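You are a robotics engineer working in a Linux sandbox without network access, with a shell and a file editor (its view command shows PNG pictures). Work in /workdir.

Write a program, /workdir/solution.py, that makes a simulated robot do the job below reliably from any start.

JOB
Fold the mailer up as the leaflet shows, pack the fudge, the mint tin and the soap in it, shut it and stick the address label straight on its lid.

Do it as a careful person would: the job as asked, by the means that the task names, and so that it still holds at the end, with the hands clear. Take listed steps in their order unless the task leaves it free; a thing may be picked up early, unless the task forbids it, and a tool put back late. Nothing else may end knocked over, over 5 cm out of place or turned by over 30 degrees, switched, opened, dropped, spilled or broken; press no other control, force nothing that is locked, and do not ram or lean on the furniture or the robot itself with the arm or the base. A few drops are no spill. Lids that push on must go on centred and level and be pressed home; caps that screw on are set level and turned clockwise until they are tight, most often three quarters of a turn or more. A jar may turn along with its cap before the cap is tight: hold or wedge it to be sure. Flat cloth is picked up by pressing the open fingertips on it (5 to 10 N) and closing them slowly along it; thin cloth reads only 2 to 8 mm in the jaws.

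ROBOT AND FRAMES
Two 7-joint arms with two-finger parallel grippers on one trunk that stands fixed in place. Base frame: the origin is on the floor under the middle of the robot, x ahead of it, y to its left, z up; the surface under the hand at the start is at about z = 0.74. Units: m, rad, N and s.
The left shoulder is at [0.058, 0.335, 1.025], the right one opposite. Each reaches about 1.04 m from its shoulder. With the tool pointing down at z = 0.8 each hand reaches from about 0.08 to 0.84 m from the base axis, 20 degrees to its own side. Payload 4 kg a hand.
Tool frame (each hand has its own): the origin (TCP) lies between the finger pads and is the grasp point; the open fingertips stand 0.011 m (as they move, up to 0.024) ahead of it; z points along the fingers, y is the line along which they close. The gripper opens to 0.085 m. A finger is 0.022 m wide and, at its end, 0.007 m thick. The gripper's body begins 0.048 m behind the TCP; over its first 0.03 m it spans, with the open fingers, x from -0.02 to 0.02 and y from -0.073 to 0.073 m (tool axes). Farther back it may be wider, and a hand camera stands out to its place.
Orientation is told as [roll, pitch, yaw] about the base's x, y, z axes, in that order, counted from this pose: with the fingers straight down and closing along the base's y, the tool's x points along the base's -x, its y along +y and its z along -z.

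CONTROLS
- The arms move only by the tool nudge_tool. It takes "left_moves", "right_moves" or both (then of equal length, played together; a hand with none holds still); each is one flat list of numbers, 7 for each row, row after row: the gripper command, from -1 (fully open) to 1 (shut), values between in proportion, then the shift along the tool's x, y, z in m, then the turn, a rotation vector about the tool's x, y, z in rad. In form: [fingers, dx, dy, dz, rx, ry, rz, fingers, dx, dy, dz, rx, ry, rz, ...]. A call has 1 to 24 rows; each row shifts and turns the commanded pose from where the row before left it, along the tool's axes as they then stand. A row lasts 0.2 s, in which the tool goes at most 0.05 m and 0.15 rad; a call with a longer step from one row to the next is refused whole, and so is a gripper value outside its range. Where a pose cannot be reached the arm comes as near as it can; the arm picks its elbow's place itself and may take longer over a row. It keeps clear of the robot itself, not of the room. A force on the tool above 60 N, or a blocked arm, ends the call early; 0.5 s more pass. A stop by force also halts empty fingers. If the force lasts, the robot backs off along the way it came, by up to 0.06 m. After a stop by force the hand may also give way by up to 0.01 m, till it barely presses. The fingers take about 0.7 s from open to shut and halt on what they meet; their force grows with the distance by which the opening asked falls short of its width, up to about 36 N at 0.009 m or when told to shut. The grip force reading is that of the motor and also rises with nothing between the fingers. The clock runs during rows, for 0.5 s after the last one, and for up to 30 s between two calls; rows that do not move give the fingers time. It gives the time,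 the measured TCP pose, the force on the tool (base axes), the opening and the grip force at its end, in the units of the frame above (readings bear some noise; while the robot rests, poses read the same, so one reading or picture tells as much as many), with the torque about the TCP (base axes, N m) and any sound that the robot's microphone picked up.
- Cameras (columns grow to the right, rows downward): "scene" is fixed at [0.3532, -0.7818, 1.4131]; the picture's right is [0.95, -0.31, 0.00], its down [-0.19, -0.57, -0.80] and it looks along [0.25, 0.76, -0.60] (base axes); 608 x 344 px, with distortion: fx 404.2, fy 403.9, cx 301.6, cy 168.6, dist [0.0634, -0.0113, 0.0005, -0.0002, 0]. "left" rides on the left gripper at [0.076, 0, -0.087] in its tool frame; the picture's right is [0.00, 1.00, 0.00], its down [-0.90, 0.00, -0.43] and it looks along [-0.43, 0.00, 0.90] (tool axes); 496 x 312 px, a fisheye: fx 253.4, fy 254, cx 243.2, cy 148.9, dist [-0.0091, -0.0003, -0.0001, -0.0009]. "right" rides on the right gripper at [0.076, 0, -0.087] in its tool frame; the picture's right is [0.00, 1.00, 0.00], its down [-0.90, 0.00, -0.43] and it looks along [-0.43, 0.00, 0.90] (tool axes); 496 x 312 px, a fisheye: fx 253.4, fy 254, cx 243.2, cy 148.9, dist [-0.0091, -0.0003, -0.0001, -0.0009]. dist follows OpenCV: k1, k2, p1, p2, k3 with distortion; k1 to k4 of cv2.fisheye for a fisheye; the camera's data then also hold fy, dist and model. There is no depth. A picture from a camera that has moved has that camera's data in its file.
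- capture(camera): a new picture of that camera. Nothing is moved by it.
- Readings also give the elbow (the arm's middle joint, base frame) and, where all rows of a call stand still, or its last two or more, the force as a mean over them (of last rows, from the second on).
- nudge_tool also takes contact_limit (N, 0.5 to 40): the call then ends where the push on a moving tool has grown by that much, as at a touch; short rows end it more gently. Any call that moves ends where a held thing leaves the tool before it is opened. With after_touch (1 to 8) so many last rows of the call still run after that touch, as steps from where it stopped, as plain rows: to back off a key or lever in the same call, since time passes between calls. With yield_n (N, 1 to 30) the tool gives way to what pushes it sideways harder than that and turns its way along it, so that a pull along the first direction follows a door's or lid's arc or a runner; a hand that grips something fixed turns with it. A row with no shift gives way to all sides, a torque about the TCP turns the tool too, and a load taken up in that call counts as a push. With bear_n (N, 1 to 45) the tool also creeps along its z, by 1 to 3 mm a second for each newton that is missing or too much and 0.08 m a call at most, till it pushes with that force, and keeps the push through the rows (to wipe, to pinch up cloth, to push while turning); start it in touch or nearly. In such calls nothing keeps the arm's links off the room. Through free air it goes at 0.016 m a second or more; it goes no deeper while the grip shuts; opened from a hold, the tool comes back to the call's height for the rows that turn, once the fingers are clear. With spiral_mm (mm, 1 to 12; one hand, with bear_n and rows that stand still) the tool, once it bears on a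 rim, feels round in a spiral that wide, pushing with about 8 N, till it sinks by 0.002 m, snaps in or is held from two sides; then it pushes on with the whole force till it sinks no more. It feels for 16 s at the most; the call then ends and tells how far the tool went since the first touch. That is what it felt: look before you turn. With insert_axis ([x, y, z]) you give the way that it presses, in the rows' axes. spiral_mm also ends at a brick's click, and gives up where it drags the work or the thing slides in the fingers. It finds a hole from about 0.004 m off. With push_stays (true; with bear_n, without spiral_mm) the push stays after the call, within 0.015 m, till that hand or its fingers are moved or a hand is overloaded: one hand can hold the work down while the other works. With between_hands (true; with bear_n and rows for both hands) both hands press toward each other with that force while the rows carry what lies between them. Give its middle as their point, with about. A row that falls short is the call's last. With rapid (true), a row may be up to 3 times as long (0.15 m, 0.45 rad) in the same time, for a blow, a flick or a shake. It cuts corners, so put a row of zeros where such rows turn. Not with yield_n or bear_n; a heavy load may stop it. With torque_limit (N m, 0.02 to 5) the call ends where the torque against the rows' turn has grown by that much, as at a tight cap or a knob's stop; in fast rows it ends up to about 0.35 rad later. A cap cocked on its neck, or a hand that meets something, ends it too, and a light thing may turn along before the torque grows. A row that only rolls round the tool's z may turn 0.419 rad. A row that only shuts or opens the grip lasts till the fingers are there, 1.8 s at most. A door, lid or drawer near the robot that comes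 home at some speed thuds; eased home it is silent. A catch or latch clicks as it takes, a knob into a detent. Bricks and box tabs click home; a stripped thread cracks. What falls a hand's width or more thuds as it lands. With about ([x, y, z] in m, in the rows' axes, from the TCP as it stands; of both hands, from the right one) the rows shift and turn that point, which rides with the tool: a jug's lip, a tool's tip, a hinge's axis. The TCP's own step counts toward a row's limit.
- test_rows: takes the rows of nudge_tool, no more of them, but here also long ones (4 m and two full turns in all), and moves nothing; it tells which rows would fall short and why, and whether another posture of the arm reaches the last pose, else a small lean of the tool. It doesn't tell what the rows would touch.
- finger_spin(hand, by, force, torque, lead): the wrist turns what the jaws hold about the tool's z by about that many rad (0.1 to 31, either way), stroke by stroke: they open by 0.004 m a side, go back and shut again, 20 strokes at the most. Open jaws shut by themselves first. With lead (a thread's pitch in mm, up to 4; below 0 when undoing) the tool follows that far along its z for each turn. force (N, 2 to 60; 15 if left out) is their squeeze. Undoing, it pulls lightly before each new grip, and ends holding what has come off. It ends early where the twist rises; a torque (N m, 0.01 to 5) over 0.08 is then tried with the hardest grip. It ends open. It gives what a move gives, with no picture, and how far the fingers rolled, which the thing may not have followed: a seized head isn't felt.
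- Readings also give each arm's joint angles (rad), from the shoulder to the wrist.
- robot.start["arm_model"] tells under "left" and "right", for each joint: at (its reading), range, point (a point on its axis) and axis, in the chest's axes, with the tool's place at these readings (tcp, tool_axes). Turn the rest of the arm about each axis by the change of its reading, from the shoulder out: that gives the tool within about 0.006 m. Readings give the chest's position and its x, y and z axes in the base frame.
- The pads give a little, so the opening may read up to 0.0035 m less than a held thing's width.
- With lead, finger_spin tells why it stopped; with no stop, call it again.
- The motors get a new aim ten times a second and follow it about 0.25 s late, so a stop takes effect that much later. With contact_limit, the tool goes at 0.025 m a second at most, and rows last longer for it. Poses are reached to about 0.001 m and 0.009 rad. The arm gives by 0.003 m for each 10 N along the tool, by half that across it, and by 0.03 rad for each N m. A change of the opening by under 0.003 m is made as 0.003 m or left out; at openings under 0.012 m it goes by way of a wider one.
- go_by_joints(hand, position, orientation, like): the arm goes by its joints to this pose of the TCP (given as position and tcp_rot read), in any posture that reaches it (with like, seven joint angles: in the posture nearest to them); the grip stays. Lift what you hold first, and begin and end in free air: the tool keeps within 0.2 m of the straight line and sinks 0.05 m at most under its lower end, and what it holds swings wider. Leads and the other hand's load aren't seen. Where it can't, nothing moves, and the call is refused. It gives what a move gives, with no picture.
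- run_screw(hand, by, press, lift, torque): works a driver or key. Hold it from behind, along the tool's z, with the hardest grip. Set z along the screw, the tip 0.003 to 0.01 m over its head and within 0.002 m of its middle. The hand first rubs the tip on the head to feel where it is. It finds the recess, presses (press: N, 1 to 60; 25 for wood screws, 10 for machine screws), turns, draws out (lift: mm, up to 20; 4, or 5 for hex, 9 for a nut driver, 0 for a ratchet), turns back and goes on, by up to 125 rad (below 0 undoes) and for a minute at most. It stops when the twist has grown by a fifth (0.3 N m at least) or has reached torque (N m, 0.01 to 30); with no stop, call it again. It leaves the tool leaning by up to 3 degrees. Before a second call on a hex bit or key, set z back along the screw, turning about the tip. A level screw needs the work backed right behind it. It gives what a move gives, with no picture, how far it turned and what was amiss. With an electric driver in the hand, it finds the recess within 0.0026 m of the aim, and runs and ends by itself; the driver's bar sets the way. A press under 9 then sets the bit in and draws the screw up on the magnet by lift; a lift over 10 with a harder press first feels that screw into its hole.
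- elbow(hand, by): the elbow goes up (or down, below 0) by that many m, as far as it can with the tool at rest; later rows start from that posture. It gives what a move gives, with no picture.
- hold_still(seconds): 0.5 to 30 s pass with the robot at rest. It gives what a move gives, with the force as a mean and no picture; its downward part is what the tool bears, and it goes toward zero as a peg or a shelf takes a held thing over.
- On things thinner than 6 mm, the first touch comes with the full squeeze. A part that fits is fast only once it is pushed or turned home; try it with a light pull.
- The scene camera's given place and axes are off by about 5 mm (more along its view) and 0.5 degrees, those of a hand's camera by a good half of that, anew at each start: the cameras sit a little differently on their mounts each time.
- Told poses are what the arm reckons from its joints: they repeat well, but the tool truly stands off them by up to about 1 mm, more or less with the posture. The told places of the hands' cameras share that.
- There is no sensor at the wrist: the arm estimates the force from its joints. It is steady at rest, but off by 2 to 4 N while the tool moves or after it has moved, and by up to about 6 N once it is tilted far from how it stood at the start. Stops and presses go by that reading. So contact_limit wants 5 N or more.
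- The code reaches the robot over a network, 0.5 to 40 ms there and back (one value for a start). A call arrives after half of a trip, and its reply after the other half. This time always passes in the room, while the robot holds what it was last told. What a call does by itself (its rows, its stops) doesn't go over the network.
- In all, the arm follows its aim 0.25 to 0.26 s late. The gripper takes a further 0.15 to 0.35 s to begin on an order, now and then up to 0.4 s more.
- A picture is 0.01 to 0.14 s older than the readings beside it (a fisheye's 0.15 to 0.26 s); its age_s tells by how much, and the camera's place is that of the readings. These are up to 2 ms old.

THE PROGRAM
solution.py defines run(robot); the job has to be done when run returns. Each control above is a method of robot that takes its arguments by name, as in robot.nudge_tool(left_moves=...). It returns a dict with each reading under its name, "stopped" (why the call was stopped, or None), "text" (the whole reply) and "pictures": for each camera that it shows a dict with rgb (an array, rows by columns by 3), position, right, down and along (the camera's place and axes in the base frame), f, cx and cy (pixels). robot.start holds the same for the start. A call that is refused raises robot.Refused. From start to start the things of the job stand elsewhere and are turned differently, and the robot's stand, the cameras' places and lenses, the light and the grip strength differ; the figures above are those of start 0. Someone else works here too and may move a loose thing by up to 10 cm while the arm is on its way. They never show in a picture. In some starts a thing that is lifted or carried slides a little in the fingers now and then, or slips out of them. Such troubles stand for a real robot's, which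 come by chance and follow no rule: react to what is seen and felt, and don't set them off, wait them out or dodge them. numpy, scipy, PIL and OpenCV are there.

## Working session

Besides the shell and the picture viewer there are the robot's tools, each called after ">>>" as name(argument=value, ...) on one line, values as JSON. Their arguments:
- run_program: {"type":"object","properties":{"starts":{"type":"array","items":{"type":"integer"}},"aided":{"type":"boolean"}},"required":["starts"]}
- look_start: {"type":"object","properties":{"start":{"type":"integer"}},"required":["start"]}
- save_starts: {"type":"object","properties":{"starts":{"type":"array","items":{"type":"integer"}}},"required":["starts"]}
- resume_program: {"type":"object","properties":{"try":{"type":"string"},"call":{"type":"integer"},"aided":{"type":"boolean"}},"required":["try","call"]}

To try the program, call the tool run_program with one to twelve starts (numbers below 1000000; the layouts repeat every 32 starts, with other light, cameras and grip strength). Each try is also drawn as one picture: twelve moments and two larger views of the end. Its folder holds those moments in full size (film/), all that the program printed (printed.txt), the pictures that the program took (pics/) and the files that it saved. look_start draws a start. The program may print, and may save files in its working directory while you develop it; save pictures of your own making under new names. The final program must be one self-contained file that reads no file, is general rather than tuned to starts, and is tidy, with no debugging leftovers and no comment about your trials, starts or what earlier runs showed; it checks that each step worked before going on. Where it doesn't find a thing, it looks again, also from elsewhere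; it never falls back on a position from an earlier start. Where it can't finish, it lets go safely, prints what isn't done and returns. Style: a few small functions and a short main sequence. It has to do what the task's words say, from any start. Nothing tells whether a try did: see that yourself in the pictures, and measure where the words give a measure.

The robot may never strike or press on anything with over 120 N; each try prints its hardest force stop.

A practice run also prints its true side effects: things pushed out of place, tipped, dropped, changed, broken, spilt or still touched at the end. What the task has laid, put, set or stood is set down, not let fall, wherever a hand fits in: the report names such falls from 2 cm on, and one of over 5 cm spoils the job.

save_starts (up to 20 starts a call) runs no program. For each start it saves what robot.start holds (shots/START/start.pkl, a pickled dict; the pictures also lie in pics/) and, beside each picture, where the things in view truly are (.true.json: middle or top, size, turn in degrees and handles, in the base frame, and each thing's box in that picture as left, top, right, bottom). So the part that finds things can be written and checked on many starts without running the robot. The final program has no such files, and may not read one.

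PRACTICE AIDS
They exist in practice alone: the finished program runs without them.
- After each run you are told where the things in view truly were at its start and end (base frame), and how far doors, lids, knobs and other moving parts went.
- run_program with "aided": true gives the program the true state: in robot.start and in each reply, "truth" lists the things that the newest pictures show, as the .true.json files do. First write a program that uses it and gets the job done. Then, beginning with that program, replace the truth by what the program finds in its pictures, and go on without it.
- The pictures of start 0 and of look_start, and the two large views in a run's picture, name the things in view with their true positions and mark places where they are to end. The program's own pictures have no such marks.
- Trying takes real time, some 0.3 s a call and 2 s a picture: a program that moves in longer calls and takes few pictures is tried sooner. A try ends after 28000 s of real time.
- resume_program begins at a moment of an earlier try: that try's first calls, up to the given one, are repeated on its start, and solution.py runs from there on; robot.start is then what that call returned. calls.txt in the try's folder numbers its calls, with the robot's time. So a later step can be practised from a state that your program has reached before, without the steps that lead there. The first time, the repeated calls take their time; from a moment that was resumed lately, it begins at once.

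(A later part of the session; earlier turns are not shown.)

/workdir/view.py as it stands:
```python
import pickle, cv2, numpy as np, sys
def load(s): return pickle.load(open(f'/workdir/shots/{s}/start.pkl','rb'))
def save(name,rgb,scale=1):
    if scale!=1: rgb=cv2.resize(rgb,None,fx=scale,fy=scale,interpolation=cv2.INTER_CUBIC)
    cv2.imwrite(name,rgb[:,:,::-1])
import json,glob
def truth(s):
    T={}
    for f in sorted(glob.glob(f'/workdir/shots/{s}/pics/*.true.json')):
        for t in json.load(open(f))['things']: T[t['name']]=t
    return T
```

```bash
cd /workdir && cat src/5_fold.py x1.py hook.py lg2 sh2.py off.py
```

```text
# ---------------------------------------------------------------- folding the tray

SET = 8  # seconds for which a crease is held bent past its angle, since card springs back
WALLS = ('wall', FRONT), ('wall', BACK)
EARS = [('ear', side, end) for side in HANDS for end in (FRONT, BACK)]


def hold(bot, hand, pose, opening, push=0.012):
    """Press on the card that the fingertips touch at this pose."""
    bot.go(hand, opening, up(pose, 0.1), up(pose, 0.012))
    bot.go(hand, up(pose, -push), step=0.006)


def let_go(bot, hand):
    """Open, if shut on card, and draw the hand back along its fingers."""
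    if 0.001 < bot.read(hand, 'opening') < 0.025:
        bot.go(hand, 0.04)
    bot.go(hand, back(bot.aim[hand], 0.1))


def lift_edge(bot, hand, hinge, along, length, spin, push):
    """Bend a flat panel up by rubbing a fingertip up its edge."""
    def at(a, r):
        half = 0.011 if spin % 180 == 0 else 0.0075
        return hinge @ tip(r * cos(a) + half, along, r * sin(a) - 0.0022, spin - 90)

    start = at(0, length + 0.008)
    bot.go(hand, SHUT, up(start, 0.1), up(start, 0.01))
    bot.go(hand, start, step=0.004)
    bot.go(hand, at(0, length), at(0, length - push))
    arc = np.degrees(np.r_[0.005, np.arange(0.015, length * 1.5, 0.015)] / length)
    bot.go(hand, *[at(a, length - push) for a in (*arc, 90)])
    bot.go(hand, at(75, length), at(60, length + 0.02))


def push_over(bot, hand, at, radius, way_in, angle):
    """Get a fingertip under a lifted panel and push it over. at(d, z) is d outside the hinge and z high."""
    def arc(start, stop):
        return [at(radius * cos(a), radius * sin(a) + 0.002) for a in np.linspace(start, stop, 6)]

    bot.go(hand, up(at(*way_in[0]), 0.06), at(*way_in[0]))
    bot.go(hand, *[at(*p) for p in way_in[1:]], at(0, radius + 0.002), step=0.015)
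    bot.go(hand, *arc(100, angle))
    bot.wait(SET)
    bot.go(hand, *arc(angle - 12, 80), at(0.02, 0.11))


def raise_front(bot):
    box = bot.box
    hold(bot, LEFT, box @ tip(0.031, 0.04, 0.0075, 0, -32, 6), SHUT, 0.017)
    if bot.mailer.get(('wall', FRONT), 0) < 25:
        lift_edge(bot, RIGHT, box @ wall_hinge(FRONT), 0.025, 0.068, 180, 0.008)
    push_over(bot, RIGHT, lambda d, z: box @ tip(0.04, -0.07 - d, z, 0, 10), 0.05,
              [(0.085, 0.008), (0.065, 0.008), (0.05, 0.018), (0.03, 0.036)], 141)
    let_go(bot, LEFT)
    bot.mailer['wall', FRONT] = 80
    bot.look(('wall', FRONT))
    return bot.mailer['wall', FRONT] > 68


def lift_ear(bot):
    """Bend the left back ear up a little, as a handle for the back wall."""
    box, ear = bot.box, ('ear', LEFT, BACK)
    way = [box @ tip(-0.22, 0, 0.2, 90), box @ tip(-0.17, 0.088, 0.12, 180)]
    bot.go(LEFT, SHUT, *way)
    hold(bot, RIGHT, box @ tip(0, 0.088, 0.0055, 0, 25), SHUT)
    lift_edge(bot, LEFT, box @ ear_hinge(LEFT, BACK, 0), -0.029, 0.053, 90, 0.005)
    bot.go(LEFT, *way[::-1])
    let_go(bot, RIGHT)
    bot.mailer[ear] = 40
    bot.look(('wall', FRONT), ear)
    return bot.mailer[ear] > 25


def raise_back(bot):
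    """Pinch the lifted ear and swing the back wall, and the lid with it, up and over."""
    def at(a):
        ear = ear_hinge(LEFT, BACK, a) @ fold(np.interp(a, [0, 80, 100, 147], [45, 0, -3, -18]))
        return back(box @ ear @ shift(0.016, -0.038) @ turn('z', -22) @ fold(90) @ turn('z', -90), tip_ahead(SHUT))

    box, now = bot.box, bot.mailer.get(('wall', BACK), 0)
    clear = box @ tip(-0.24, 0, 0.2, 90, -20)
    bot.go(LEFT, 0.025, clear, back(at(now), 0.06))
    bot.go(LEFT, at(now), step=0.015)
    bot.go(LEFT, SHUT)
    bot.go(LEFT, *map(at, np.linspace(now, 146, 19)[1:]))
    bot.wait(SET)
    bot.go(LEFT, *map(at, np.linspace(134, 82, 9)))
    bot.go(LEFT, 0.04)
    bot.go(LEFT, back(at(82), 0.06), clear)
    bot.mailer.update({('wall', BACK): 80, ('ear', LEFT, BACK): 5})
    bot.look(*WALLS, ('ear', LEFT, BACK))
    return bot.mailer['wall', BACK] > 68


def fold_ears(bot, side):
    """Sweep the two ears of one side inward, while the other hand holds the base."""
    def at(end, a, r=0.042):
        x, y, _ = point(ear_hinge(side, end, 85) @ fold(a), r, 0, -0.009)
        heading = turn('z', -side * end * np.interp(a, [0, 150], [-15, 25]))
        return box @ shift(x, y, np.interp(a, [0, 90], [0.012, 0.02])) @ heading @ tip(lean_x=side * (47 + 5 * end))

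    box, ears = bot.box, [('ear', side, FRONT), ('ear', side, BACK)]
    hold(bot, -side, box @ tip(0.04 if side == LEFT else -0.025, -0.005, 0.005, 0, 0, -12, 0.04), 0.04)
    for ear in ears:
        if bot.mailer.get(ear, 0) < 70:
            start = at(ear[2], -45, 0.05)
            bot.go(side, SHUT, up(back(start, 0.08), 0.04))
            bot.go(side, start, start, *[at(ear[2], a) for a in range(-20, 161, 10)])
            bot.wait(SET)
            bot.go(side, *[at(ear[2], a) for a in range(130, 69, -20)], back(at(ear[2], 70), 0.12))
            bot.mailer[ear] = 90
    bot.park(side)
    bot.go(-side, up(bot.aim[-side], 0.12))
    bot.look(*WALLS, *ears)
    return all(bot.mailer[ear] > 70 for ear in ears)


def pull_upright(bot, end):
    """Pull a wall that leans out upright by its left ear."""
    def at(a):
        return (bot.box @ wall_hinge(end) @ fold(a - 90) @ inv(wall_hinge(end))
                @ tip(-0.095, end * 0.022, 0.04, 0, 0, -15 if end == BACK else 10))

    now = bot.mailer['wall', end]
    bot.go(LEFT, 0.04, back(at(now), 0.08), back(at(now), 0.05), back(at(now), 0.05), at(now))
    bot.go(LEFT, SHUT)
    bot.go(LEFT, *map(at, np.linspace(now, 94, 6)))
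    bot.wait(1)
    bot.go(LEFT, 0.04)
    bot.go(LEFT, back(at(94), 0.08))
    bot.mailer['wall', end] = 82
    bot.look(*WALLS, *EARS)
    return bot.mailer['wall', end] > 76


def clamp(bot, side):
    """Hold the mailer by what stands on one side: its finished wall, or its two ears, which are pressed down."""
    def at(z, y=0.008):
        return bot.box @ tip(side * 0.095, y, z, 0, 0, -25)

    bot.go(side, 0.04, at(0.13, -0.02), at(0.09, -0.01), at(0.09, -0.01), at(0.022))
    bot.go(side, SHUT)
    if bot.mailer.get(('top', side)) == 90:
        bot.go(side, at(0.018), step=0.005)
    else:
        bot.go(side, at(-0.012), step=0.005)
        bot.go(side, up(bot.aim[side], point(bot.pose(side) - bot.aim[side])[2] + 0.002), step=0.005)


def bend_inner(bot, side):
    """Crease a side's inner wall so that it stands up."""
    box, inner = bot.box, ('inner', side)
    if bot.mailer.get(inner, 0) < 25:
        lift_edge(bot, side, box @ side_hinge(side) @ shift(0.0759), 0, 0.0653, 90 * side, 0.005)
    push_over(bot, side, lambda d, z: box @ tip(side * (0.1817 + d), 0, z, 0, side * 15), 0.04,
              [(0.075, 0.015), (0.06, 0.015), (0.045, 0.022), (0.025, 0.036)], 170)
    bot.mailer[inner] = 90
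    bot.look(inner, hands=[side])
    return bot.mailer[inner] > 65


def lift_outer(bot, side):
    """Lift a side's outer wall by the inner one, far enough for a finger to get under it."""
    def at(outer, inner, r=0.042):
        x, _, z = point(side_hinge(side) @ fold(outer) @ shift(0.0759) @ fold(inner), r)
        return bot.box @ tip(x, -0.01, z, 0, -side * (outer + inner - 90))

    bot.go(side, 0.05, at(0, 90, 0.092), at(0, 90, 0.092), at(0, 90))
    bot.go(side, SHUT)
    bot.go(side, *[at(a, 90 - 0.58 * a) for a in range(4, 49, 4)])
    bot.go(side, 0.045)
    bot.go(side, bot.box @ tip(side * 0.125, -0.01, 0.14))
    bot.mailer['outer', side] = 25
    bot.look(('outer', side), ('inner', side), hands=[side])
    return bot.mailer['outer', side] > 10


def roll_in(bot, side):
    """Raise the outer wall with one finger, roll the inner wall in with the other and press its tabs home."""
    def outside(x, z, opening, lean=0):
        y = np.interp(z, [0.02, 0.05], [0.012, 0]) * (lean == 0)
        return (box @ tip(side * (0.0995 + x), y, z, 0, side * lean, lean / 3 - 20, opening)
                @ shift(y=side * opening / 2))

    def under(a, opening):
        return outside(0.064 * cos(a), 0.06 * sin(a), opening, 60)

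    def inside(x, z, opening=0.019):
        return box @ tip(side * x, 0.012, z, 0, -side * 4, -24, opening) @ shift(y=-side * opening / 2)

    box, bot.heard = bot.box, ''
    bot.go(side, OPEN, *[outside(x, z, OPEN, 60) for x, z in ((0.14, 0.11), (0.125, 0.013), (0.11, 0.013))])
    bot.go(side, under(13, OPEN), step=0.02)
    bot.go(side, *[under(a, OPEN) for a in range(20, 61, 10)])
    bot.go(side, 0.036, *[under(60, opening) for opening in (OPEN, 0.06, 0.036)])
    bot.go(side, *[under(a, 0.036) for a in (70, 80, 90)])
    bot.go(side, *[outside(0, 0.05 + lean / 6000, 0.036, lean) for lean in range(55, -1, -5)])
    bot.go(side, outside(0, 0.04, 0.036), outside(0, 0.022, 0.036), step=0.008)
    bot.go(side, SHUT, *[outside(0, 0.022, opening) for opening in np.linspace(0.036, 0.009, 5)])
    bot.wait(4)
    bot.go(side, 0.019, inside(0.092, 0.02))
    for z in (0.02, 0.012, 0.008, 0.004, 0, -0.004, -0.008, -0.012):
        if bot.read(side, 'ft_force')[2] < 44:
            bot.go(side, inside(0.1, z))
    bot.go(side, inside(0.091, 0.02))
    bot.go(side, 0.04)
    bot.go(side, inside(0.075, 0.12, 0.04))
    bot.mailer.update({(crease, side): 90 for crease in ('outer', 'top', 'inner')})
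    bot.look(('outer', side), hands=[side])
    return 'click' in bot.heard and bot.mailer['outer', side] > 80


def until(step, bot, *args, tries=3):
    """Repeat a step until its own check finds it done."""
    if not any(step(bot, *args) for _ in range(tries)):
        raise Failed(f"{step.__name__.replace('_', ' ')} did not work")
    mark(step.__name__ + str(args))  # DEV


def fold_side(bot, side):
    clamp(bot, -side)
    bot.look(*WALLS, hands=[side])
    for step in (bend_inner, lift_outer, roll_in):
        until(step, bot, side)
    let_go(bot, -side)
    bot.look(*WALLS, ('outer', side))


def fold_tray(bot):
    for step in (raise_front, lift_ear, raise_back):
        until(step, bot)
    slide(bot, bot.place, *WALLS)
    for side in HANDS:
        until(fold_ears, bot, side)
    for end in (BACK, FRONT):
        until(pull_upright, bot, end)
    for side in HANDS:
        fold_side(bot, side)
        mark('side')  # DEV

def run(robot):
    bot = Bot(robot)
    for hand in HANDS: bot.home(hand)
    plan(bot, calibrate(bot)); mark('planned')
    make_room(bot); mark('room')
    bot.look(); slide(bot, bot.flat_place); mark('slid')
    fold_tray(bot)

# ======================================================== DEV
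import sys, time, pickle, traceback
np.set_printoptions(precision=1, suppress=True, linewidth=200)
LOG = open('log.txt', 'w'); MOV = open('moves.txt', 'w'); SHOTS = []; TR = {}; SEEN = {}; CALLS = [0]
def short(v):
    if isinstance(v, dict): return '{' + ' '.join(f'{k}:{short(x)}' for k, x in v.items()) + '}'
    return f'{v:.4g}' if isinstance(v, float) else str(v)
def log(*a):
    for f in (LOG, MOV): print(*map(short, a), file=f, flush=True)
KEY = {'front wall': ('wall', -1), 'back wall': ('wall', 1), 'lid': ('lid',), 'tuck flap': ('flap',)}
for _s, _n in HANDS.items():
    KEY.update({f'{_n} front ear': ('ear', _s, -1), f'{_n} back ear': ('ear', _s, 1), f'{_n} outer wall': ('outer', _s), f'{_n} wall top': ('top', _s), f'{_n} inner wall': ('inner', _s), f'{_n} lid wing': ('wing', _s)})
def nm(k): return {('wall', -1): 'F', ('wall', 1): 'B', ('lid',): 'Lid', ('flap',): 'T'}.get(k) or 'L R'[k[1] + 1] + ('f b'[k[2] + 1] if len(k) > 2 else '') + k[0][0]
class Spy:
    def __init__(s, robot): s.r = robot; s.start = robot.start; s.Refused = robot.Refused; s.told = {}; s.t = 0
    def __getattr__(s, name):
        def call(**k):
            r = getattr(s.r, name)(**k); CALLS[0] += 1; s.t = r.get('time_s', s.t)
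            T = {t['name']: t for t in r.get('truth', [])}; TR.update(T)
            if name != 'capture': SEEN.clear()
            SEEN.update(T)
            f = sys._getframe(1); w = []
            while f and len(w) < 2:
                if f.f_code.co_name not in ('move', 'go', 'wait', 'views', '<lambda>', 'look2'): w.append(f'{f.f_code.co_name}:{f.f_lineno}')
                f = f.f_back
            if name == 'capture':
                SHOTS.append(dict(r['pictures'][k['camera']], truth=r.get('truth'), cam=k['camera'], t=s.t, call=CALLS[0], where=w[0])); return r
            o = f"{CALLS[0]} {'<'.join(w)} t{s.t:.0f}"
            for h, n in HANDS.items():
                if n + '_moves' in k or k.get('hand') == n:
                    o += f" {n[0]}:e" + ','.join(f'{v:.0f}' for v in (r[n + '_position'] - point(BOT.aim[h])) * 1000) + ' F' + ','.join(f'{v:.0f}' for v in r[n + '_ft_force']) + f" w{r[n + '_opening'] * 1000:.0f} g{r[n + '_grip_force']:.0f}"
                    o += ' J' + ','.join(f'{v:.1f}' for v in r[n + '_joint angles'])
            if 'mailer' in T:
                m = T['mailer']; v = (*m['centre'][:2], m['yaw'], m['tilt'])
                if v != s.told.get('m'): o += f' | {v}'; s.told['m'] = v
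            for n, t in T.items():
                if 'now' in t and abs(t['now'] - s.told.get(n, 0)) > 0.9: o += f" {nm(KEY[n[7:]])}={t['now']:.0f}"; s.told[n] = t['now']
            print(o, file=MOV, flush=True)
            for l in r['text'].split('\n'):
                if not l.startswith(('time_s', 'left_', 'right_', 'chest', 'left joints allow', 'right joints allow')): log(f'   >> {CALLS[0]}', w[0], l[:200])
            return r
        return call
_look = Bot.look
def look2(s, *creases, **k):
    try: return _look(s, *creases, **k)
    finally:
        m = s.mailer; o = f"  look {CALLS[0]} t{s.robot.t:.0f} ({m['x'] * 1000:.0f},{m['y'] * 1000:.0f},{wrap(m['yaw']):.1f}) q{m['agreement']:.2f}"
        if 'mailer' in SEEN: t = SEEN['mailer']; o += f" err {(m['x'] - t['centre'][0]) * 1000:.1f},{(m['y'] - t['centre'][1]) * 1000:.1f},{wrap(m['yaw'] - t['yaw']):.1f}"
        true = {KEY[n[7:]]: t['now'] for n, t in SEEN.items() if 'now' in t}
        log(o, *[f"{nm(c)}={m.get(c, 0):.0f}" + (f'/{true[c]:.0f}' if c in true else '') for c in creases])
        for p in SHOTS[-len(k.get('hands', HANDS)):]: p.update(state=dict(m), creases=creases)
Bot.look = look2
_init = Bot.__init__
def init2(s, robot):
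    global BOT
    BOT = s; _init(s, Spy(robot))
    if RESUME: s.__dict__.update(pickle.loads(RESUME)); CALLS[0] = s.calls
Bot.__init__ = init2
def mark(name):
    BOT.calls = CALLS[0]; log(f'== {name} call {CALLS[0]} t{BOT.robot.t:.0f}')
    pickle.dump({k: v for k, v in BOT.__dict__.items() if k not in ('robot', 'reading')}, open(f'state{CALLS[0]}.pkl', 'wb'))
_run = run
def run(robot):
    t0 = time.time()
    try: _run(robot)
    except Exception: log('EXC', *[f'{f.name}:{f.lineno}' for f in traceback.extract_tb(sys.exc_info()[2])], repr(sys.exc_info()[1]))
    finally: mark('end'); pickle.dump((SHOTS, BOT.mounts), open('shots2.pkl', 'wb')); log('real', time.time() - t0)
#!/bin/sh
cd /workdir; p=${1:-$(ls runs | tail -1 | cut -c1-3)}; for d in runs/$p*; do echo "#### $d"; cat $d/log.txt; tail -5 $d/printed.txt; done
"""sh2.py run idx... : overlay shots"""
from off import *
def shots(run):
    S,M=pickle.load(open(sorted(glob.glob(f'/workdir/runs/{run}'))[-1]+'/shots2.pkl','rb'))
    return S,M
def V(p,M): return View(LEFT if p['cam']=='left' else RIGHT,p,M)
if __name__=='__main__':
    ims=[]
    for a in sys.argv[1:]:
        if 'start' in a: S,M=shots(a); continue
        p=[p for p in S if p['call']<=int(a[1:])][-1] if a[0]=='c' else S[int(a)]; v=V(p,M)
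        im=overlay(v,'mailer',p['state']) if 'state' in p else cv2.resize(p['rgb'],None,fx=2,fy=2,interpolation=cv2.INTER_CUBIC)
        cv2.putText(im,f"{p['call']}{p['cam'][0]} {p['where']}",(3,26),0,1,(255,0,0),2); ims.append(im)
    grid(ims,min(len(ims),2 if len(ims)<=4 else 3),scale=0.7 if len(ims)<=4 else 0.55)
"""offline helpers"""
import glob,pickle,time,sys,builtins
builtins.log=lambda *a:None
from view import load,truth,save
exec(''.join(open(f).read() for f in sorted(glob.glob('/workdir/src/[0-9]_*.py'))))
np.set_printoptions(precision=2,suppress=True,linewidth=200)
def overlay(v,name,st,col=(255,0,0),im=None):
    im=cv2.resize(v.picture['rgb'],None,fx=ZOOM,fy=ZOOM,interpolation=cv2.INTER_CUBIC) if im is None else im
    m=v.draw(*rims(name,st)); im[(m>0)&(cv2.erode(m,np.ones((3,3)))==0)]=col
    return im
def grid(ims,n,f='v/a.png',scale=1):
    ims=list(ims)
    while len(ims)%n: ims.append(ims[0]*0)
    im=np.vstack([np.hstack(ims[i:i+n]) for i in range(0,len(ims),n)])
    if scale!=1: im=cv2.resize(im,None,fx=scale,fy=scale,interpolation=cv2.INTER_AREA)
    save('/workdir/'+f,im)
CAL={(k,h,i):s for k,s in (('offset',0.003),('tilt',0.4)) for h in HANDS for i in range(3)}
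```

```bash
cd /workdir; echo ------; wc st1.py e_pack.py e_label1_full.py e_label2.py base.py dev.py
```

```text
------
  205  1735 11193 st1.py
   23   229  1501 e_pack.py
  373  3138 20657 e_label1_full.py
   23   209  1604 e_label2.py
   47   359  2065 base.py
  104   913  6268 dev.py
  775  6583 43288 total
```

```bash
cd /workdir && cat st1.py e_pack.py; tail -40 e_label1_full.py; cat e_label2.py
```

```text
HAND = {-1: 'left', 1: 'right'}
def hold(b, h, P, w, z=0.0025, push=0.012):
    up = lambda d: shift(z=z + d) @ P
    b.go('', **{h: [w, up(0.1), up(0.012)]})
    b.go('hold', step=0.006, **{h: [up(-push)]})
def rise(b, h, d=0.1):
    T = shift(z=d) @ b.cmd[h]; b.go('', **{h: [T]})
    if b.last['stopped']: b.go('', **{h: [T]})
def park(b, *sxs):
    B = b.box()
    b.go('', **{HAND[sx]: [tip(B, sx * 0.24, -0.03, 0.2, 0, sx * 10)] for sx in sxs})
def flip(b, h, H, y, L, yaw, d, off=True):
    """friction lift; yaw: tool yaw relative to hinge frame (+-90: back of finger)"""
    half = 0.011 if yaw % 180 == 0 else 0.0075
    def Q(a, r, dz=0): return H @ shift(r * np.cos(rad(a)) + half, y, r * np.sin(rad(a)) - ZH - 0.001 + dz) @ turn('z', yaw) @ FLIP @ shift(z=-tip_ahead(0))
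    b.go('', **{h: [0.0, Q(0, L + 0.008, 0.1), Q(0, L + 0.008, 0.01)]})
    b.go('', step=0.004, **{h: [Q(0, L + 0.008)]})
    b.go('', **{h: [Q(0, L), Q(0, L - d)]})
    arc = np.r_[0.005, np.arange(0.015, L * 1.5, 0.015), L * np.pi / 2]
    b.go('lifted', **{h: [Q(np.degrees(k / L), L - d) for k in arc]})
    if off: b.go('off', **{h: [Q(75, L), Q(60, L + 0.02)]})
def front(b):
    B = b.box()
    hold(b, 'left', tip(B, 0.031, 0.04, 0, 0, -32, 6), 0.0, z=0.0075, push=0.017)
    flip(b, 'right', B @ wallH(-1), 0.025, 0.068, 180, 0.008)
    B = b.box()
    P = lambda d, z: tip(B, 0.04, -0.059 - d - 0.011, z, 0, 10)
    A = lambda a: P(0.05 * np.cos(rad(a)), 0.05 * np.sin(rad(a)) + 0.002)
    b.go('', right=[P(0.085, 0.08), P(0.085, 0.008)])
    b.go('up', step=0.015, right=[P(0.065, 0.008), P(0.05, 0.018), P(0.03, 0.036), A(90)])
    b.go('over', right=[A(a) for a in np.linspace(100, 141, 6)])
    wait(b, 8)
    b.go('back', right=[A(a) for a in np.linspace(130, 80, 5)] + [P(0.02, 0.12)])
    rise(b, 'left'); park(b, -1, 1)
def back(b):
    B = b.box()
    b.go('', left=[0.0, tip(B, -0.2, 0.0, 0.2, 90), tip(B, -0.17, 0.088, 0.12, 180)])
    hold(b, 'right', tip(B, 0.0, 0.088, 0, 0, 25), 0.0, z=0.0055)
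    flip(b, 'left', B @ earH(-1, 1, 0), -0.029, 0.053, 90, 0.005)
    B = b.box()
    def G(a, e, back=0.0, s=22):
        return B @ earH(-1, 1, a) @ fold(e) @ shift(0.016, -0.038) @ turn('z', -s) @ turn('y', -90) @ turn('z', -90) @ shift(z=-tip_ahead(0) - back)
    b.go('pre', left=[0.025, G(0, 45, 0.06)])
    b.go('at', left=[G(0, 45)], step=0.015)
    b.go('grip', left=[0.0])
    rise(b, 'right'); park(b, 1)
    E = lambda a: np.interp(a, [0, 80, 100, 147], [45, 0, -3, -18])
    for a0, a1 in ((0, 90), (90, 146)):
        b.go(f'a{a1}', left=[G(a, E(a)) for a in np.linspace(a0, a1, 10)[1:]])
    wait(b, 8)
    b.go('ret', left=[G(a, E(a)) for a in np.linspace(140, 82, 10)[1:]])
    b.go('open', left=[0.04])
    b.go('out', left=[G(82, 0, 0.06)])
    b.go('', left=[tip(B, -0.24, 0.0, 0.2, 90, -20)]); park(b, -1)
def drag(b, h, T):
    B = b.box(); g = tip(np.eye(4), 0, -0.015, 0, 0, 0, -8, w=0.07)
    hold(b, h, B @ g, 0.07, z=0.004, push=0.005)
    b.go('drag', step=0.015, **{h: [T @ inv(B) @ b.cmd[h]]})
    rise(b, h); park(b, -1 if h == 'left' else 1)
def ears(b, sx):
    B = b.box(); h = HAND[sx]
    hold(b, HAND[-sx], tip(B, 0.04 if sx < 0 else -0.025, -0.005, 0, 0, 0, -12, w=0.04), 0.04, z=0.005)
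    for sy in (-1, 1):
        def Q(a, r=0.042, out=0.0):
            p = pt(earH(sx, sy, 85) @ fold(a), r, 0, -0.009)
            az = -sx * sy * np.interp(a, [0, 150], [-15, 25])
            return B @ shift(p[0], p[1], np.interp(a, [0, 90], [0.012, 0.02])) @ turn('z', az) @ tip(np.eye(4), 0, 0, 0, 0, sx * (52 if sy > 0 else 42)) @ shift(z=-out)
        b.go('', **{h: [0.0, shift(z=0.04) @ Q(-45, 0.05, out=0.08)]})
        b.go('e30', **{h: [Q(-45, 0.05), Q(-45, 0.05)] + [Q(a) for a in range(-20, 31, 10)]})
        b.go('e90', **{h: [Q(a) for a in range(40, 91, 10)]})
        b.go('e150', **{h: [Q(a) for a in range(100, 161, 10)]})
        wait(b, 8)
        b.go('rel', **{h: [Q(a) for a in range(130, 69, -20)] + [Q(70, out=0.12)]})
    park(b, sx); b.snap(h); rise(b, HAND[-sx]); park(b, -sx)
def side1(b, sx):
    B = b.box(); h = HAND[sx]; o = HAND[-sx]
    flip(b, h, B @ sideH(sx) @ shift(0.0759), 0, 0.0653, 90 * sx, 0.005)
    B = b.box()
    P = lambda d, z: tip(B, sx * (0.1742 + d + 0.0075), 0, z, 0, sx * 15)
    A = lambda a: P(0.04 * np.cos(rad(a)), 0.04 * np.sin(rad(a)) + 0.002)
    b.go('', **{h: [P(0.075, 0.06), P(0.075, 0.015)]})
    b.go('up', step=0.015, **{h: [P(0.06, 0.015), P(0.045, 0.022), P(0.025, 0.036), A(90)]})
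    b.go('over', **{h: [A(a) for a in np.linspace(100, 170, 7)]})
    wait(b, 8)
    b.go('back', **{h: [A(a) for a in np.linspace(150, 80, 5)] + [P(0.02, 0.09)]})
    def G(O, I, back=0.0):
        p = pt(sideH(sx) @ fold(O) @ shift(0.0759) @ fold(I), 0.042 + back)
        return tip(B, p[0], -0.01, p[2], 0, -sx * (O + I - 90))
    b.go('pre', **{h: [0.05, G(0, 90, 0.05), G(0, 90, 0.05), G(0, 90)]})
    b.go('grip', **{h: [0.0]})
    b.go('o48', **{h: [G(a, 90 - a * 0.58) for a in range(4, 49, 4)]})
    b.go('open', **{h: [0.045]})
    b.go('out', **{h: [tip(B, sx * 0.125, -0.01, 0.14)]})
def side2(b, sx):
    B = b.box(); h = HAND[sx]; o = HAND[-sx]
    P = lambda x, z, w, lean=0: tip(B, sx * (0.0995 + x), np.interp(z, [0.02, 0.05], [0.012, 0]) * (lean < 1), z, 0, sx * lean, np.interp(lean, [0, 60], [-20, 0]), w=w) @ shift(y=sx * w / 2)
    A = lambda a, w=0.085: P(0.064 * np.cos(rad(a)), 0.06 * np.sin(rad(a)), w, 60)
    b.go('rel', **{h: [0.085, P(0.15, 0.11, 0.085, 60), P(0.13, 0.013, 0.085, 60), P(0.11, 0.013, 0.085, 60)]})
    b.go('s0', step=0.02, **{h: [A(13)]})
    b.go('s1', **{h: [A(a) for a in range(20, 61, 10)]})
    b.go('narrow', **{h: [0.036, A(60, 0.085), A(60, 0.06), A(60, 0.036)]})
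    b.go('s2', **{h: [A(a, 0.036) for a in range(70, 91, 10)]})
    b.go('r0', **{h: [P(0, np.interp(a, [0, 60], [0.05, 0.06]), 0.036, a) for a in range(55, -1, -5)]})
    b.go('z40', **{h: [P(0, 0.04, 0.036)]})
    b.go('z22', **{h: [P(0, 0.022, 0.036)]})
    b.go('pinch', **{h: [0.0] + [P(0, 0.022, w) for w in (0.036, 0.03, 0.023, 0.016, 0.009)]})
    wait(b, 4)
    Q = lambda x, z, w=0.019: tip(B, sx * x, 0.012, z, 0, sx * -4, -24, w=w) @ shift(y=-sx * w / 2)
    b.go('w', **{h: [0.019, Q(0.092, 0.02)]})
    b.go('w', **{h: [0.019, Q(0.1, 0.02)]})
    for z in (0.012, 0.008, 0.004, 0.0, -0.004, -0.008, -0.012):
        b.go(f'z{z}', **{h: [Q(0.1, z)]})
        if b.last[h + '_ft_force'][2] > 44: break
    b.go('up', **{h: [Q(0.091, 0.02)]})
    b.go('open', **{h: [0.04]})
    b.go('up', **{h: [Q(0.075, 0.12, 0.04)]})
    b.go('open', **{o: [0.04]}); rise(b, o)
    park(b, -1, 1)
    b.snap(h); b.snap(o)
def side(b, sx, first):
    clamp(b, -sx, first); b.snap(HAND[sx])
    side1(b, sx); side2(b, sx)
def upright(b, sx, sy, a0, t):
    B = b.box(); h = HAND[sx]
    def G(a, up=0.0):
        W = wallH(sy) @ fold(a - 90) @ inv(wallH(sy))
        return B @ W @ tip(np.eye(4), sx * 0.095, sy * 0.022, 0.04, 0, 0, -15 if sy > 0 else 10) @ shift(z=-up)
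    b.go('', **{h: [0.04, G(a0, 0.08), G(a0, 0.05), G(a0)]})
    b.go('grip', **{h: [0.0]})
    b.go('pulled', **{h: [G(a) for a in np.linspace(a0, 94, 6)]})
    wait(b, t)
    b.go('open', **{h: [0.04]})
    b.go('', **{h: [G(94, 0.08)]}); b.snap(h)
def clamp(b, sx, first):
    B = b.box(); h = HAND[sx]
    Q = lambda z, y=0.008: tip(B, sx * 0.095, y, z, 0, 0, -25)
    b.go('', **{h: [0.04, Q(0.13, -0.02), Q(0.09, -0.01), Q(0.09, -0.01), Q(0.022)]})
    b.go('clamp', **{h: [0.0]})
    if first:
        b.go('pressed', step=0.005, **{h: [Q(-0.012)]})
        b.go('ease', step=0.005, **{h: [shift(z=0.002) @ b.pose(h)]})
    else: b.go('pressed', step=0.005, **{h: [Q(0.018)]})
def unclamp(b, sx):
    h = HAND[sx]; b.go('', **{h: [0.04]}); b.go('', **{h: [b.cmd[h] @ shift(z=-0.09)]})
def flap(b):
    B = b.box()
    def G(a, back=0.0):
        return B @ shift(0, 0.059, 0.185) @ turn('x', a) @ tip(np.eye(4), -0.05, 0, 0.026, 90, -68) @ shift(z=-back)
    b.go('', left=[0.04, tip(B, -0.24, 0, 0.24, 90, -30), G(0, 0.08), G(0)])
    b.go('grip', left=[0.0])
    b.go('f40', left=[G(a) for a in range(8, 41, 8)])
    b.go('f120', left=[G(a) for a in range(48, 121, 8)])
    wait(b, 8)
    b.go('back', left=[G(a) for a in range(112, 71, -8)])
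    b.go('open', left=[0.04])
    b.go('out', left=[G(72, 0.12), G(0, 0.12), tip(B, -0.24, 0, 0.24, 90, -30)]); park(b, -1); b.snap('left')
def holdfront(b, sx):
    B = b.box(); h = HAND[sx]
    Q = lambda z: tip(B, sx * 0.04, -0.059, z, -sx * 90, sx * 25)
    b.go('', **{h: [0.04, Q(0.035) @ shift(z=-0.1), Q(0.035)]})
    b.go('clamp', **{h: [0.0]})
    b.go('pressed', step=0.005, **{h: [Q(0.031)]})
def wing(b, sx, to=170):
    B = b.box(); h = HAND[sx]
    def Q(a, r=0.045, out=0.0):
        x = 0.087 + r * np.cos(rad(a)) + 0.009 * np.sin(rad(a)); y = 0.059 - r * np.sin(rad(a)) + 0.011 * np.cos(rad(a))
        az = -sx * np.interp(a, [0, 150], [-5, 40])
        return B @ shift(sx * x, y, 0.125) @ turn('z', az) @ tip(np.eye(4), 0, 0, 0, 0, sx * 60) @ shift(z=-out)
    b.go('', **{h: [0.0, Q(-30, out=0.08)]})
    b.go('w30', **{h: [Q(-30), Q(-30)] + [Q(a) for a in range(-20, 31, 10)]})
    b.go('w60', **{h: [Q(a) for a in range(40, 61, 10)]})
    b.go('w90', **{h: [Q(a) for a in range(70, 91, 10)]})
    b.go('w150', **{h: [Q(a) for a in range(100, to + 1, 10)]})
    wait(b, 8)
    b.go('rel', **{h: [Q(a) for a in range(130, 69, -20)] + [Q(70, out=0.1)]})
    park(b, sx); b.snap(h)
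def ridge(b, sx):
    B = b.box(); h = HAND[sx]
    b.go('', **{h: [0.06] + [tip(B, sx * 0.24, -0.03, 0.2, -sx * a, sx * 10) for a in (90, 180, 270)]})
    Q = lambda z, x=0.1: tip(B, sx * x, -0.005, z, sx * 90, sx * 30, w=0.06)
    b.go('', **{h: [Q(0.12, 0.125), Q(0.08)]})
    b.go('ridge', step=0.005, **{h: [Q(0.058)]})
def shut(b, sx):
    B = b.box(); h = HAND[sx]; w = 0.045
    def V(L, T, r):
        be = rad(L + T - 90)
        y = 0.059 - 0.1147 * np.sin(rad(L)) - r * np.cos(be) - 0.00125 * np.sin(be); z = 0.07025 + 0.1147 * np.cos(rad(L)) - r * np.sin(be) + 0.00125 * np.cos(be)
        return tip(B, sx * 0.015, y + w / 2 + (0.0075 if be < 0 else 0), z, -sx * 90, w=w)
    def W(L):
        if L > 45:
            H = B @ shift(0, 0.059, 0.07025); return H @ turn('x', L - 45) @ inv(H) @ W(45)
        T = 128; be = rad(L + T - 90)
        return V(L, T, (w - 0.00125 * np.sin(be) - 0.00125 / max(np.cos(rad(L)), 0.2)) / (np.cos(be) + np.sin(be) * np.tan(rad(L))))
    def P(L, dz=0):
        r = np.interp(L, [70, 90], [0.06, 0.074])
        return tip(B, sx * 0.015, 0.059 - r * np.sin(rad(L)), 0.0715 + r * np.cos(rad(L)) + dz, -sx * 90, 0, np.interp(L, [70, 90], [-20, 3]), w=w) @ shift(y=-sx * w / 2)
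    b.go('', **{h: [w, shift(z=0.07) @ b.cmd[h], shift(z=0.028) @ V(0, 60, 0.04), V(0, 60, 0.04)]})
    b.go('t120', **{h: [V(0, a, 0.04) for a in range(70, 101, 10)] + [W(10)]})
    for a in (20, 40, 50, 60, 70): b.go(f'L{a}', **{h: [W(k) for k in (a - 7, a - 3, a)]})
    b.snap(HAND[-sx]); log(apart(b.cmd[h], P(70)))
    for a in (75, 80, 85, 90): b.go(f'L{a}', **{h: [P(a)]})
    b.go('press', **{h: [P(90, dz=-0.004)]})
    b.go('press', **{h: [P(90, dz=-0.008)]})
    wait(b, 8)
    rise(b, h); b.snap(h); b.snap(HAND[-sx]); wait(b, 5)
def lab(b, n):
    t = b.seen.get(n)
    if t: log('    ', n, np.round(pt(inv(b.box()), *t['centre']) * 1000), t['yaw'], t['tilt'], 'grip', b.last['left_grip_force'])
def run(robot):
    b = Bot(robot); b.snap('left'); b.snap('scene')
    for k, (n, w) in enumerate((('mint tin', 0.048), ('soap', 0.046), ('fudge', 0.054))):
        t = b.tr[n]; yaw = (t['yaw'] - 90 + 80) % 180 - 80
        if k < 2: continue
        O = shift(*t['centre'][:2], TABLE) @ turn('z', yaw)
        g = tip(np.eye(4), 0, 0, 0.0055, 0, 0, -18 if k < 2 else 12, w=w)
        B = b.box()
        b.go('', left=[w + 0.025, shift(z=0.12) @ O @ g, shift(z=0.03) @ O @ g]); b.snap('left')
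        b.go('down', step=0.01, left=[O @ g])
        b.go('grip', left=[w - 0.002]); lab(b, n)
        b.go('up', left=[shift(z=0.13) @ O @ g]); wait(b, 1); b.snap('left'); lab(b, n)
        D = B @ shift(0, 0.012, 0.0025 + 0.016 * k) if k < 2 else B @ shift(0, 0.004, 0.0025 + 0.032 + 0.0047) @ turn('x', 10) @ turn('z', 90)
        b.go('over', left=[B @ shift(-0.2, -0.05, 0.1) @ inv(B) @ D @ g, B @ shift(0, -0.02, 0.09) @ inv(B) @ D @ g]); lab(b, n)
        for z in (0.02, 0.01, 0.005, 0.0): b.go(f'z{z}', step=0.02, left=[B @ shift(0, -z * 0.2, z) @ inv(B) @ D @ g])
        lab(b, n); b.snap('right')
        b.go('open', left=[w + 0.007]); lab(b, n)
        b.go('out', left=[b.cmd['left'] @ shift(z=-0.13), B @ shift(-0.2, -0.05, 0.15) @ inv(B) @ D @ g]); lab(b, n)
    park(b, -1); b.snap('left'); b.snap('right')
    b.dump()
def shut(b, sx):
    B = b.box(); h = HAND[sx]; w = 0.045
    def V(L, T, r):
        be = rad(L + T - 90)
        y = 0.059 - 0.1147 * np.sin(rad(L)) - r * np.cos(be) - 0.00125 * np.sin(be); z = 0.07025 + 0.1147 * np.cos(rad(L)) - r * np.sin(be) + 0.00125 * np.cos(be)
        return tip(B, sx * 0.015, y + w / 2 + (0.0075 if be < 0 else 0), z, -sx * 90, w=w)
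    def W(L):
        if L > 45:
            H = B @ shift(0, 0.059, 0.07025); return H @ turn('x', L - 45) @ inv(H) @ W(45)
        T = 128; be = rad(L + T - 90)
        return V(L, T, (w - 0.00125 * np.sin(be) - 0.00125 / max(np.cos(rad(L)), 0.2)) / (np.cos(be) + np.sin(be) * np.tan(rad(L))))
    def P(L, dz=0):
        r = np.interp(L, [70, 90], [0.06, 0.074])
        return tip(B, sx * 0.015, 0.059 - r * np.sin(rad(L)), 0.0715 + r * np.cos(rad(L)) + dz, -sx * 90, 0, np.interp(L, [70, 90], [-20, 3]), w=w) @ shift(y=-sx * w / 2)
    b.go('', **{h: [w, shift(z=0.07) @ b.cmd[h], shift(z=0.028) @ V(0, 60, 0.04), V(0, 60, 0.04)]})
    b.go('t120', **{h: [V(0, a, 0.04) for a in range(70, 101, 10)] + [W(10)]})
    for a in (20, 40, 50, 60, 70): b.go(f'L{a}', **{h: [W(k) for k in (a - 7, a - 3, a)]})
    b.snap(HAND[-sx]); log(apart(b.cmd[h], P(70)))
    for a in (75, 80, 85, 90): b.go(f'L{a}', **{h: [P(a)]})
    b.go('press', **{h: [P(90, dz=-0.004)]})
    b.go('press', **{h: [P(90, dz=-0.008)]})
    wait(b, 8)
    rise(b, h); b.snap(h); b.snap(HAND[-sx]); wait(b, 5)
def lab(b):
    t = b.seen.get('address label'); f = b.seen.get('label feeder')
    log('    ', t and {k: t[k] for k in ('centre', 'size', 'yaw', 'tilt', 'foot_top_z')}, f and (f['centre'], f['yaw']))
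def run(robot):
    b = Bot(robot); b.snap('right')
    B = shift(0.519, 0.015, TABLE) @ turn('z', -95)
    t = b.tr['address label']; L = shift(*t['centre'][:2], TABLE) @ turn('z', t['yaw'])
    G = lambda y=0, z=0, lean=40: tip(L, 0, -0.037 + y, 0.0758 + z, -90, 0, -lean)
    b.go('', left=[0.085, tip(B, 0, -0.03, 0.2, 0), tip(L, -0.17, -0.03, 0.15, -45, -30, 15)], right=[0.03, tip(L, 0, -0.06, 0.15, -90), G() @ shift(z=-0.05)])
    b.go('at', right=[G()], step=0.01); b.snap('left'); b.snap('right'); lab(b)
    b.go('grip', right=[0.0]); b.snap('left'); b.snap('right'); lab(b)
    b.go('up', right=[G(0, 0.01)], step=0.005); b.snap('left'); lab(b)
    b.go('up', right=[G(0.005, 0.03)], step=0.005); b.snap('left'); lab(b)
    b.go('up', right=[G(0.02, 0.06)], step=0.005); b.snap('left'); lab(b)
    b.go('up', right=[G(0.03, 0.11)], step=0.005); b.snap('left'); b.snap('right'); lab(b)
    b.snap('scene')
    b.dump()
def lab(b):
    t = b.seen.get('address label')
    if t: log('    ', np.round(pt(inv(BB), *t['centre']) * 1000), t['yaw'], t['tilt'], t['foot_top_z'])
BB = shift(0.519, 0.015, TABLE) @ turn('z', -95)
def run(robot):
    b = Bot(robot); B = BB; b.w['right'] = 0
    G = lambda y=0, z=0, lean=40: tip(B, 0.02, -0.034 + y, 0.0715 + z, -90, 0, -lean)
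    P = lambda y, z, w=0.04: tip(B, 0.02, y, 0.0715 + z, 180, 0, 5, w=w)
    b.go('', left=[0.04, tip(B, -0.1, 0, 0.2, 0), tip(B, -0.2, 0, 0.2, 90), tip(B, -0.2, 0.03, 0.15, 180)])
    b.go('over', right=[G(0.05, 0.12)]); lab(b)
    A = lambda a, lean: G(0.087 - 0.087 * np.cos(rad(a)), 0.087 * np.sin(rad(a)), lean)
    b.go('laid', right=[A(a, lean) for a, lean in ((65, 40), (50, 45), (35, 50), (20, 50), (7, 50))], step=0.01); lab(b)
    b.go('', left=[P(0.02, 0.04), P(0.02, 0.008)])
    for z in (0, -0.004, -0.008, -0.012): b.go(f'p{z}', left=[P(0.02, z)]); lab(b)
    b.snap('right'); b.snap('left')
    b.go('open', right=[0.012, A(7, 50) @ shift(y=0.006)]); b.snap('right'); lab(b)
    b.go('away', right=[G(-0.03, 0.025, 50) @ shift(y=0.006)], step=0.005); b.snap('right'); lab(b)
    b.go('away', right=[G(-0.05, 0.08, 40), tip(B, 0.15, -0.08, 0.12, -45, 30, -20), tip(B, 0.13, -0.03, 0.09, 0, 75)]); b.snap('right'); lab(b)
    b.go('', left=[P(0.02, 0.02)]); b.snap('right'); lab(b)
    for y in (-0.01, -0.036):
        b.go('', left=[P(y, 0.025), P(y, 0.005)]); b.go('p', step=0.005, left=[P(y, -0.012)]); lab(b); b.go('', left=[P(y, 0.025)])
    b.go('', left=[P(0, 0.1)]); wait(b, 3); b.snap('right'); b.snap('left'); lab(b)
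    b.dump()
```

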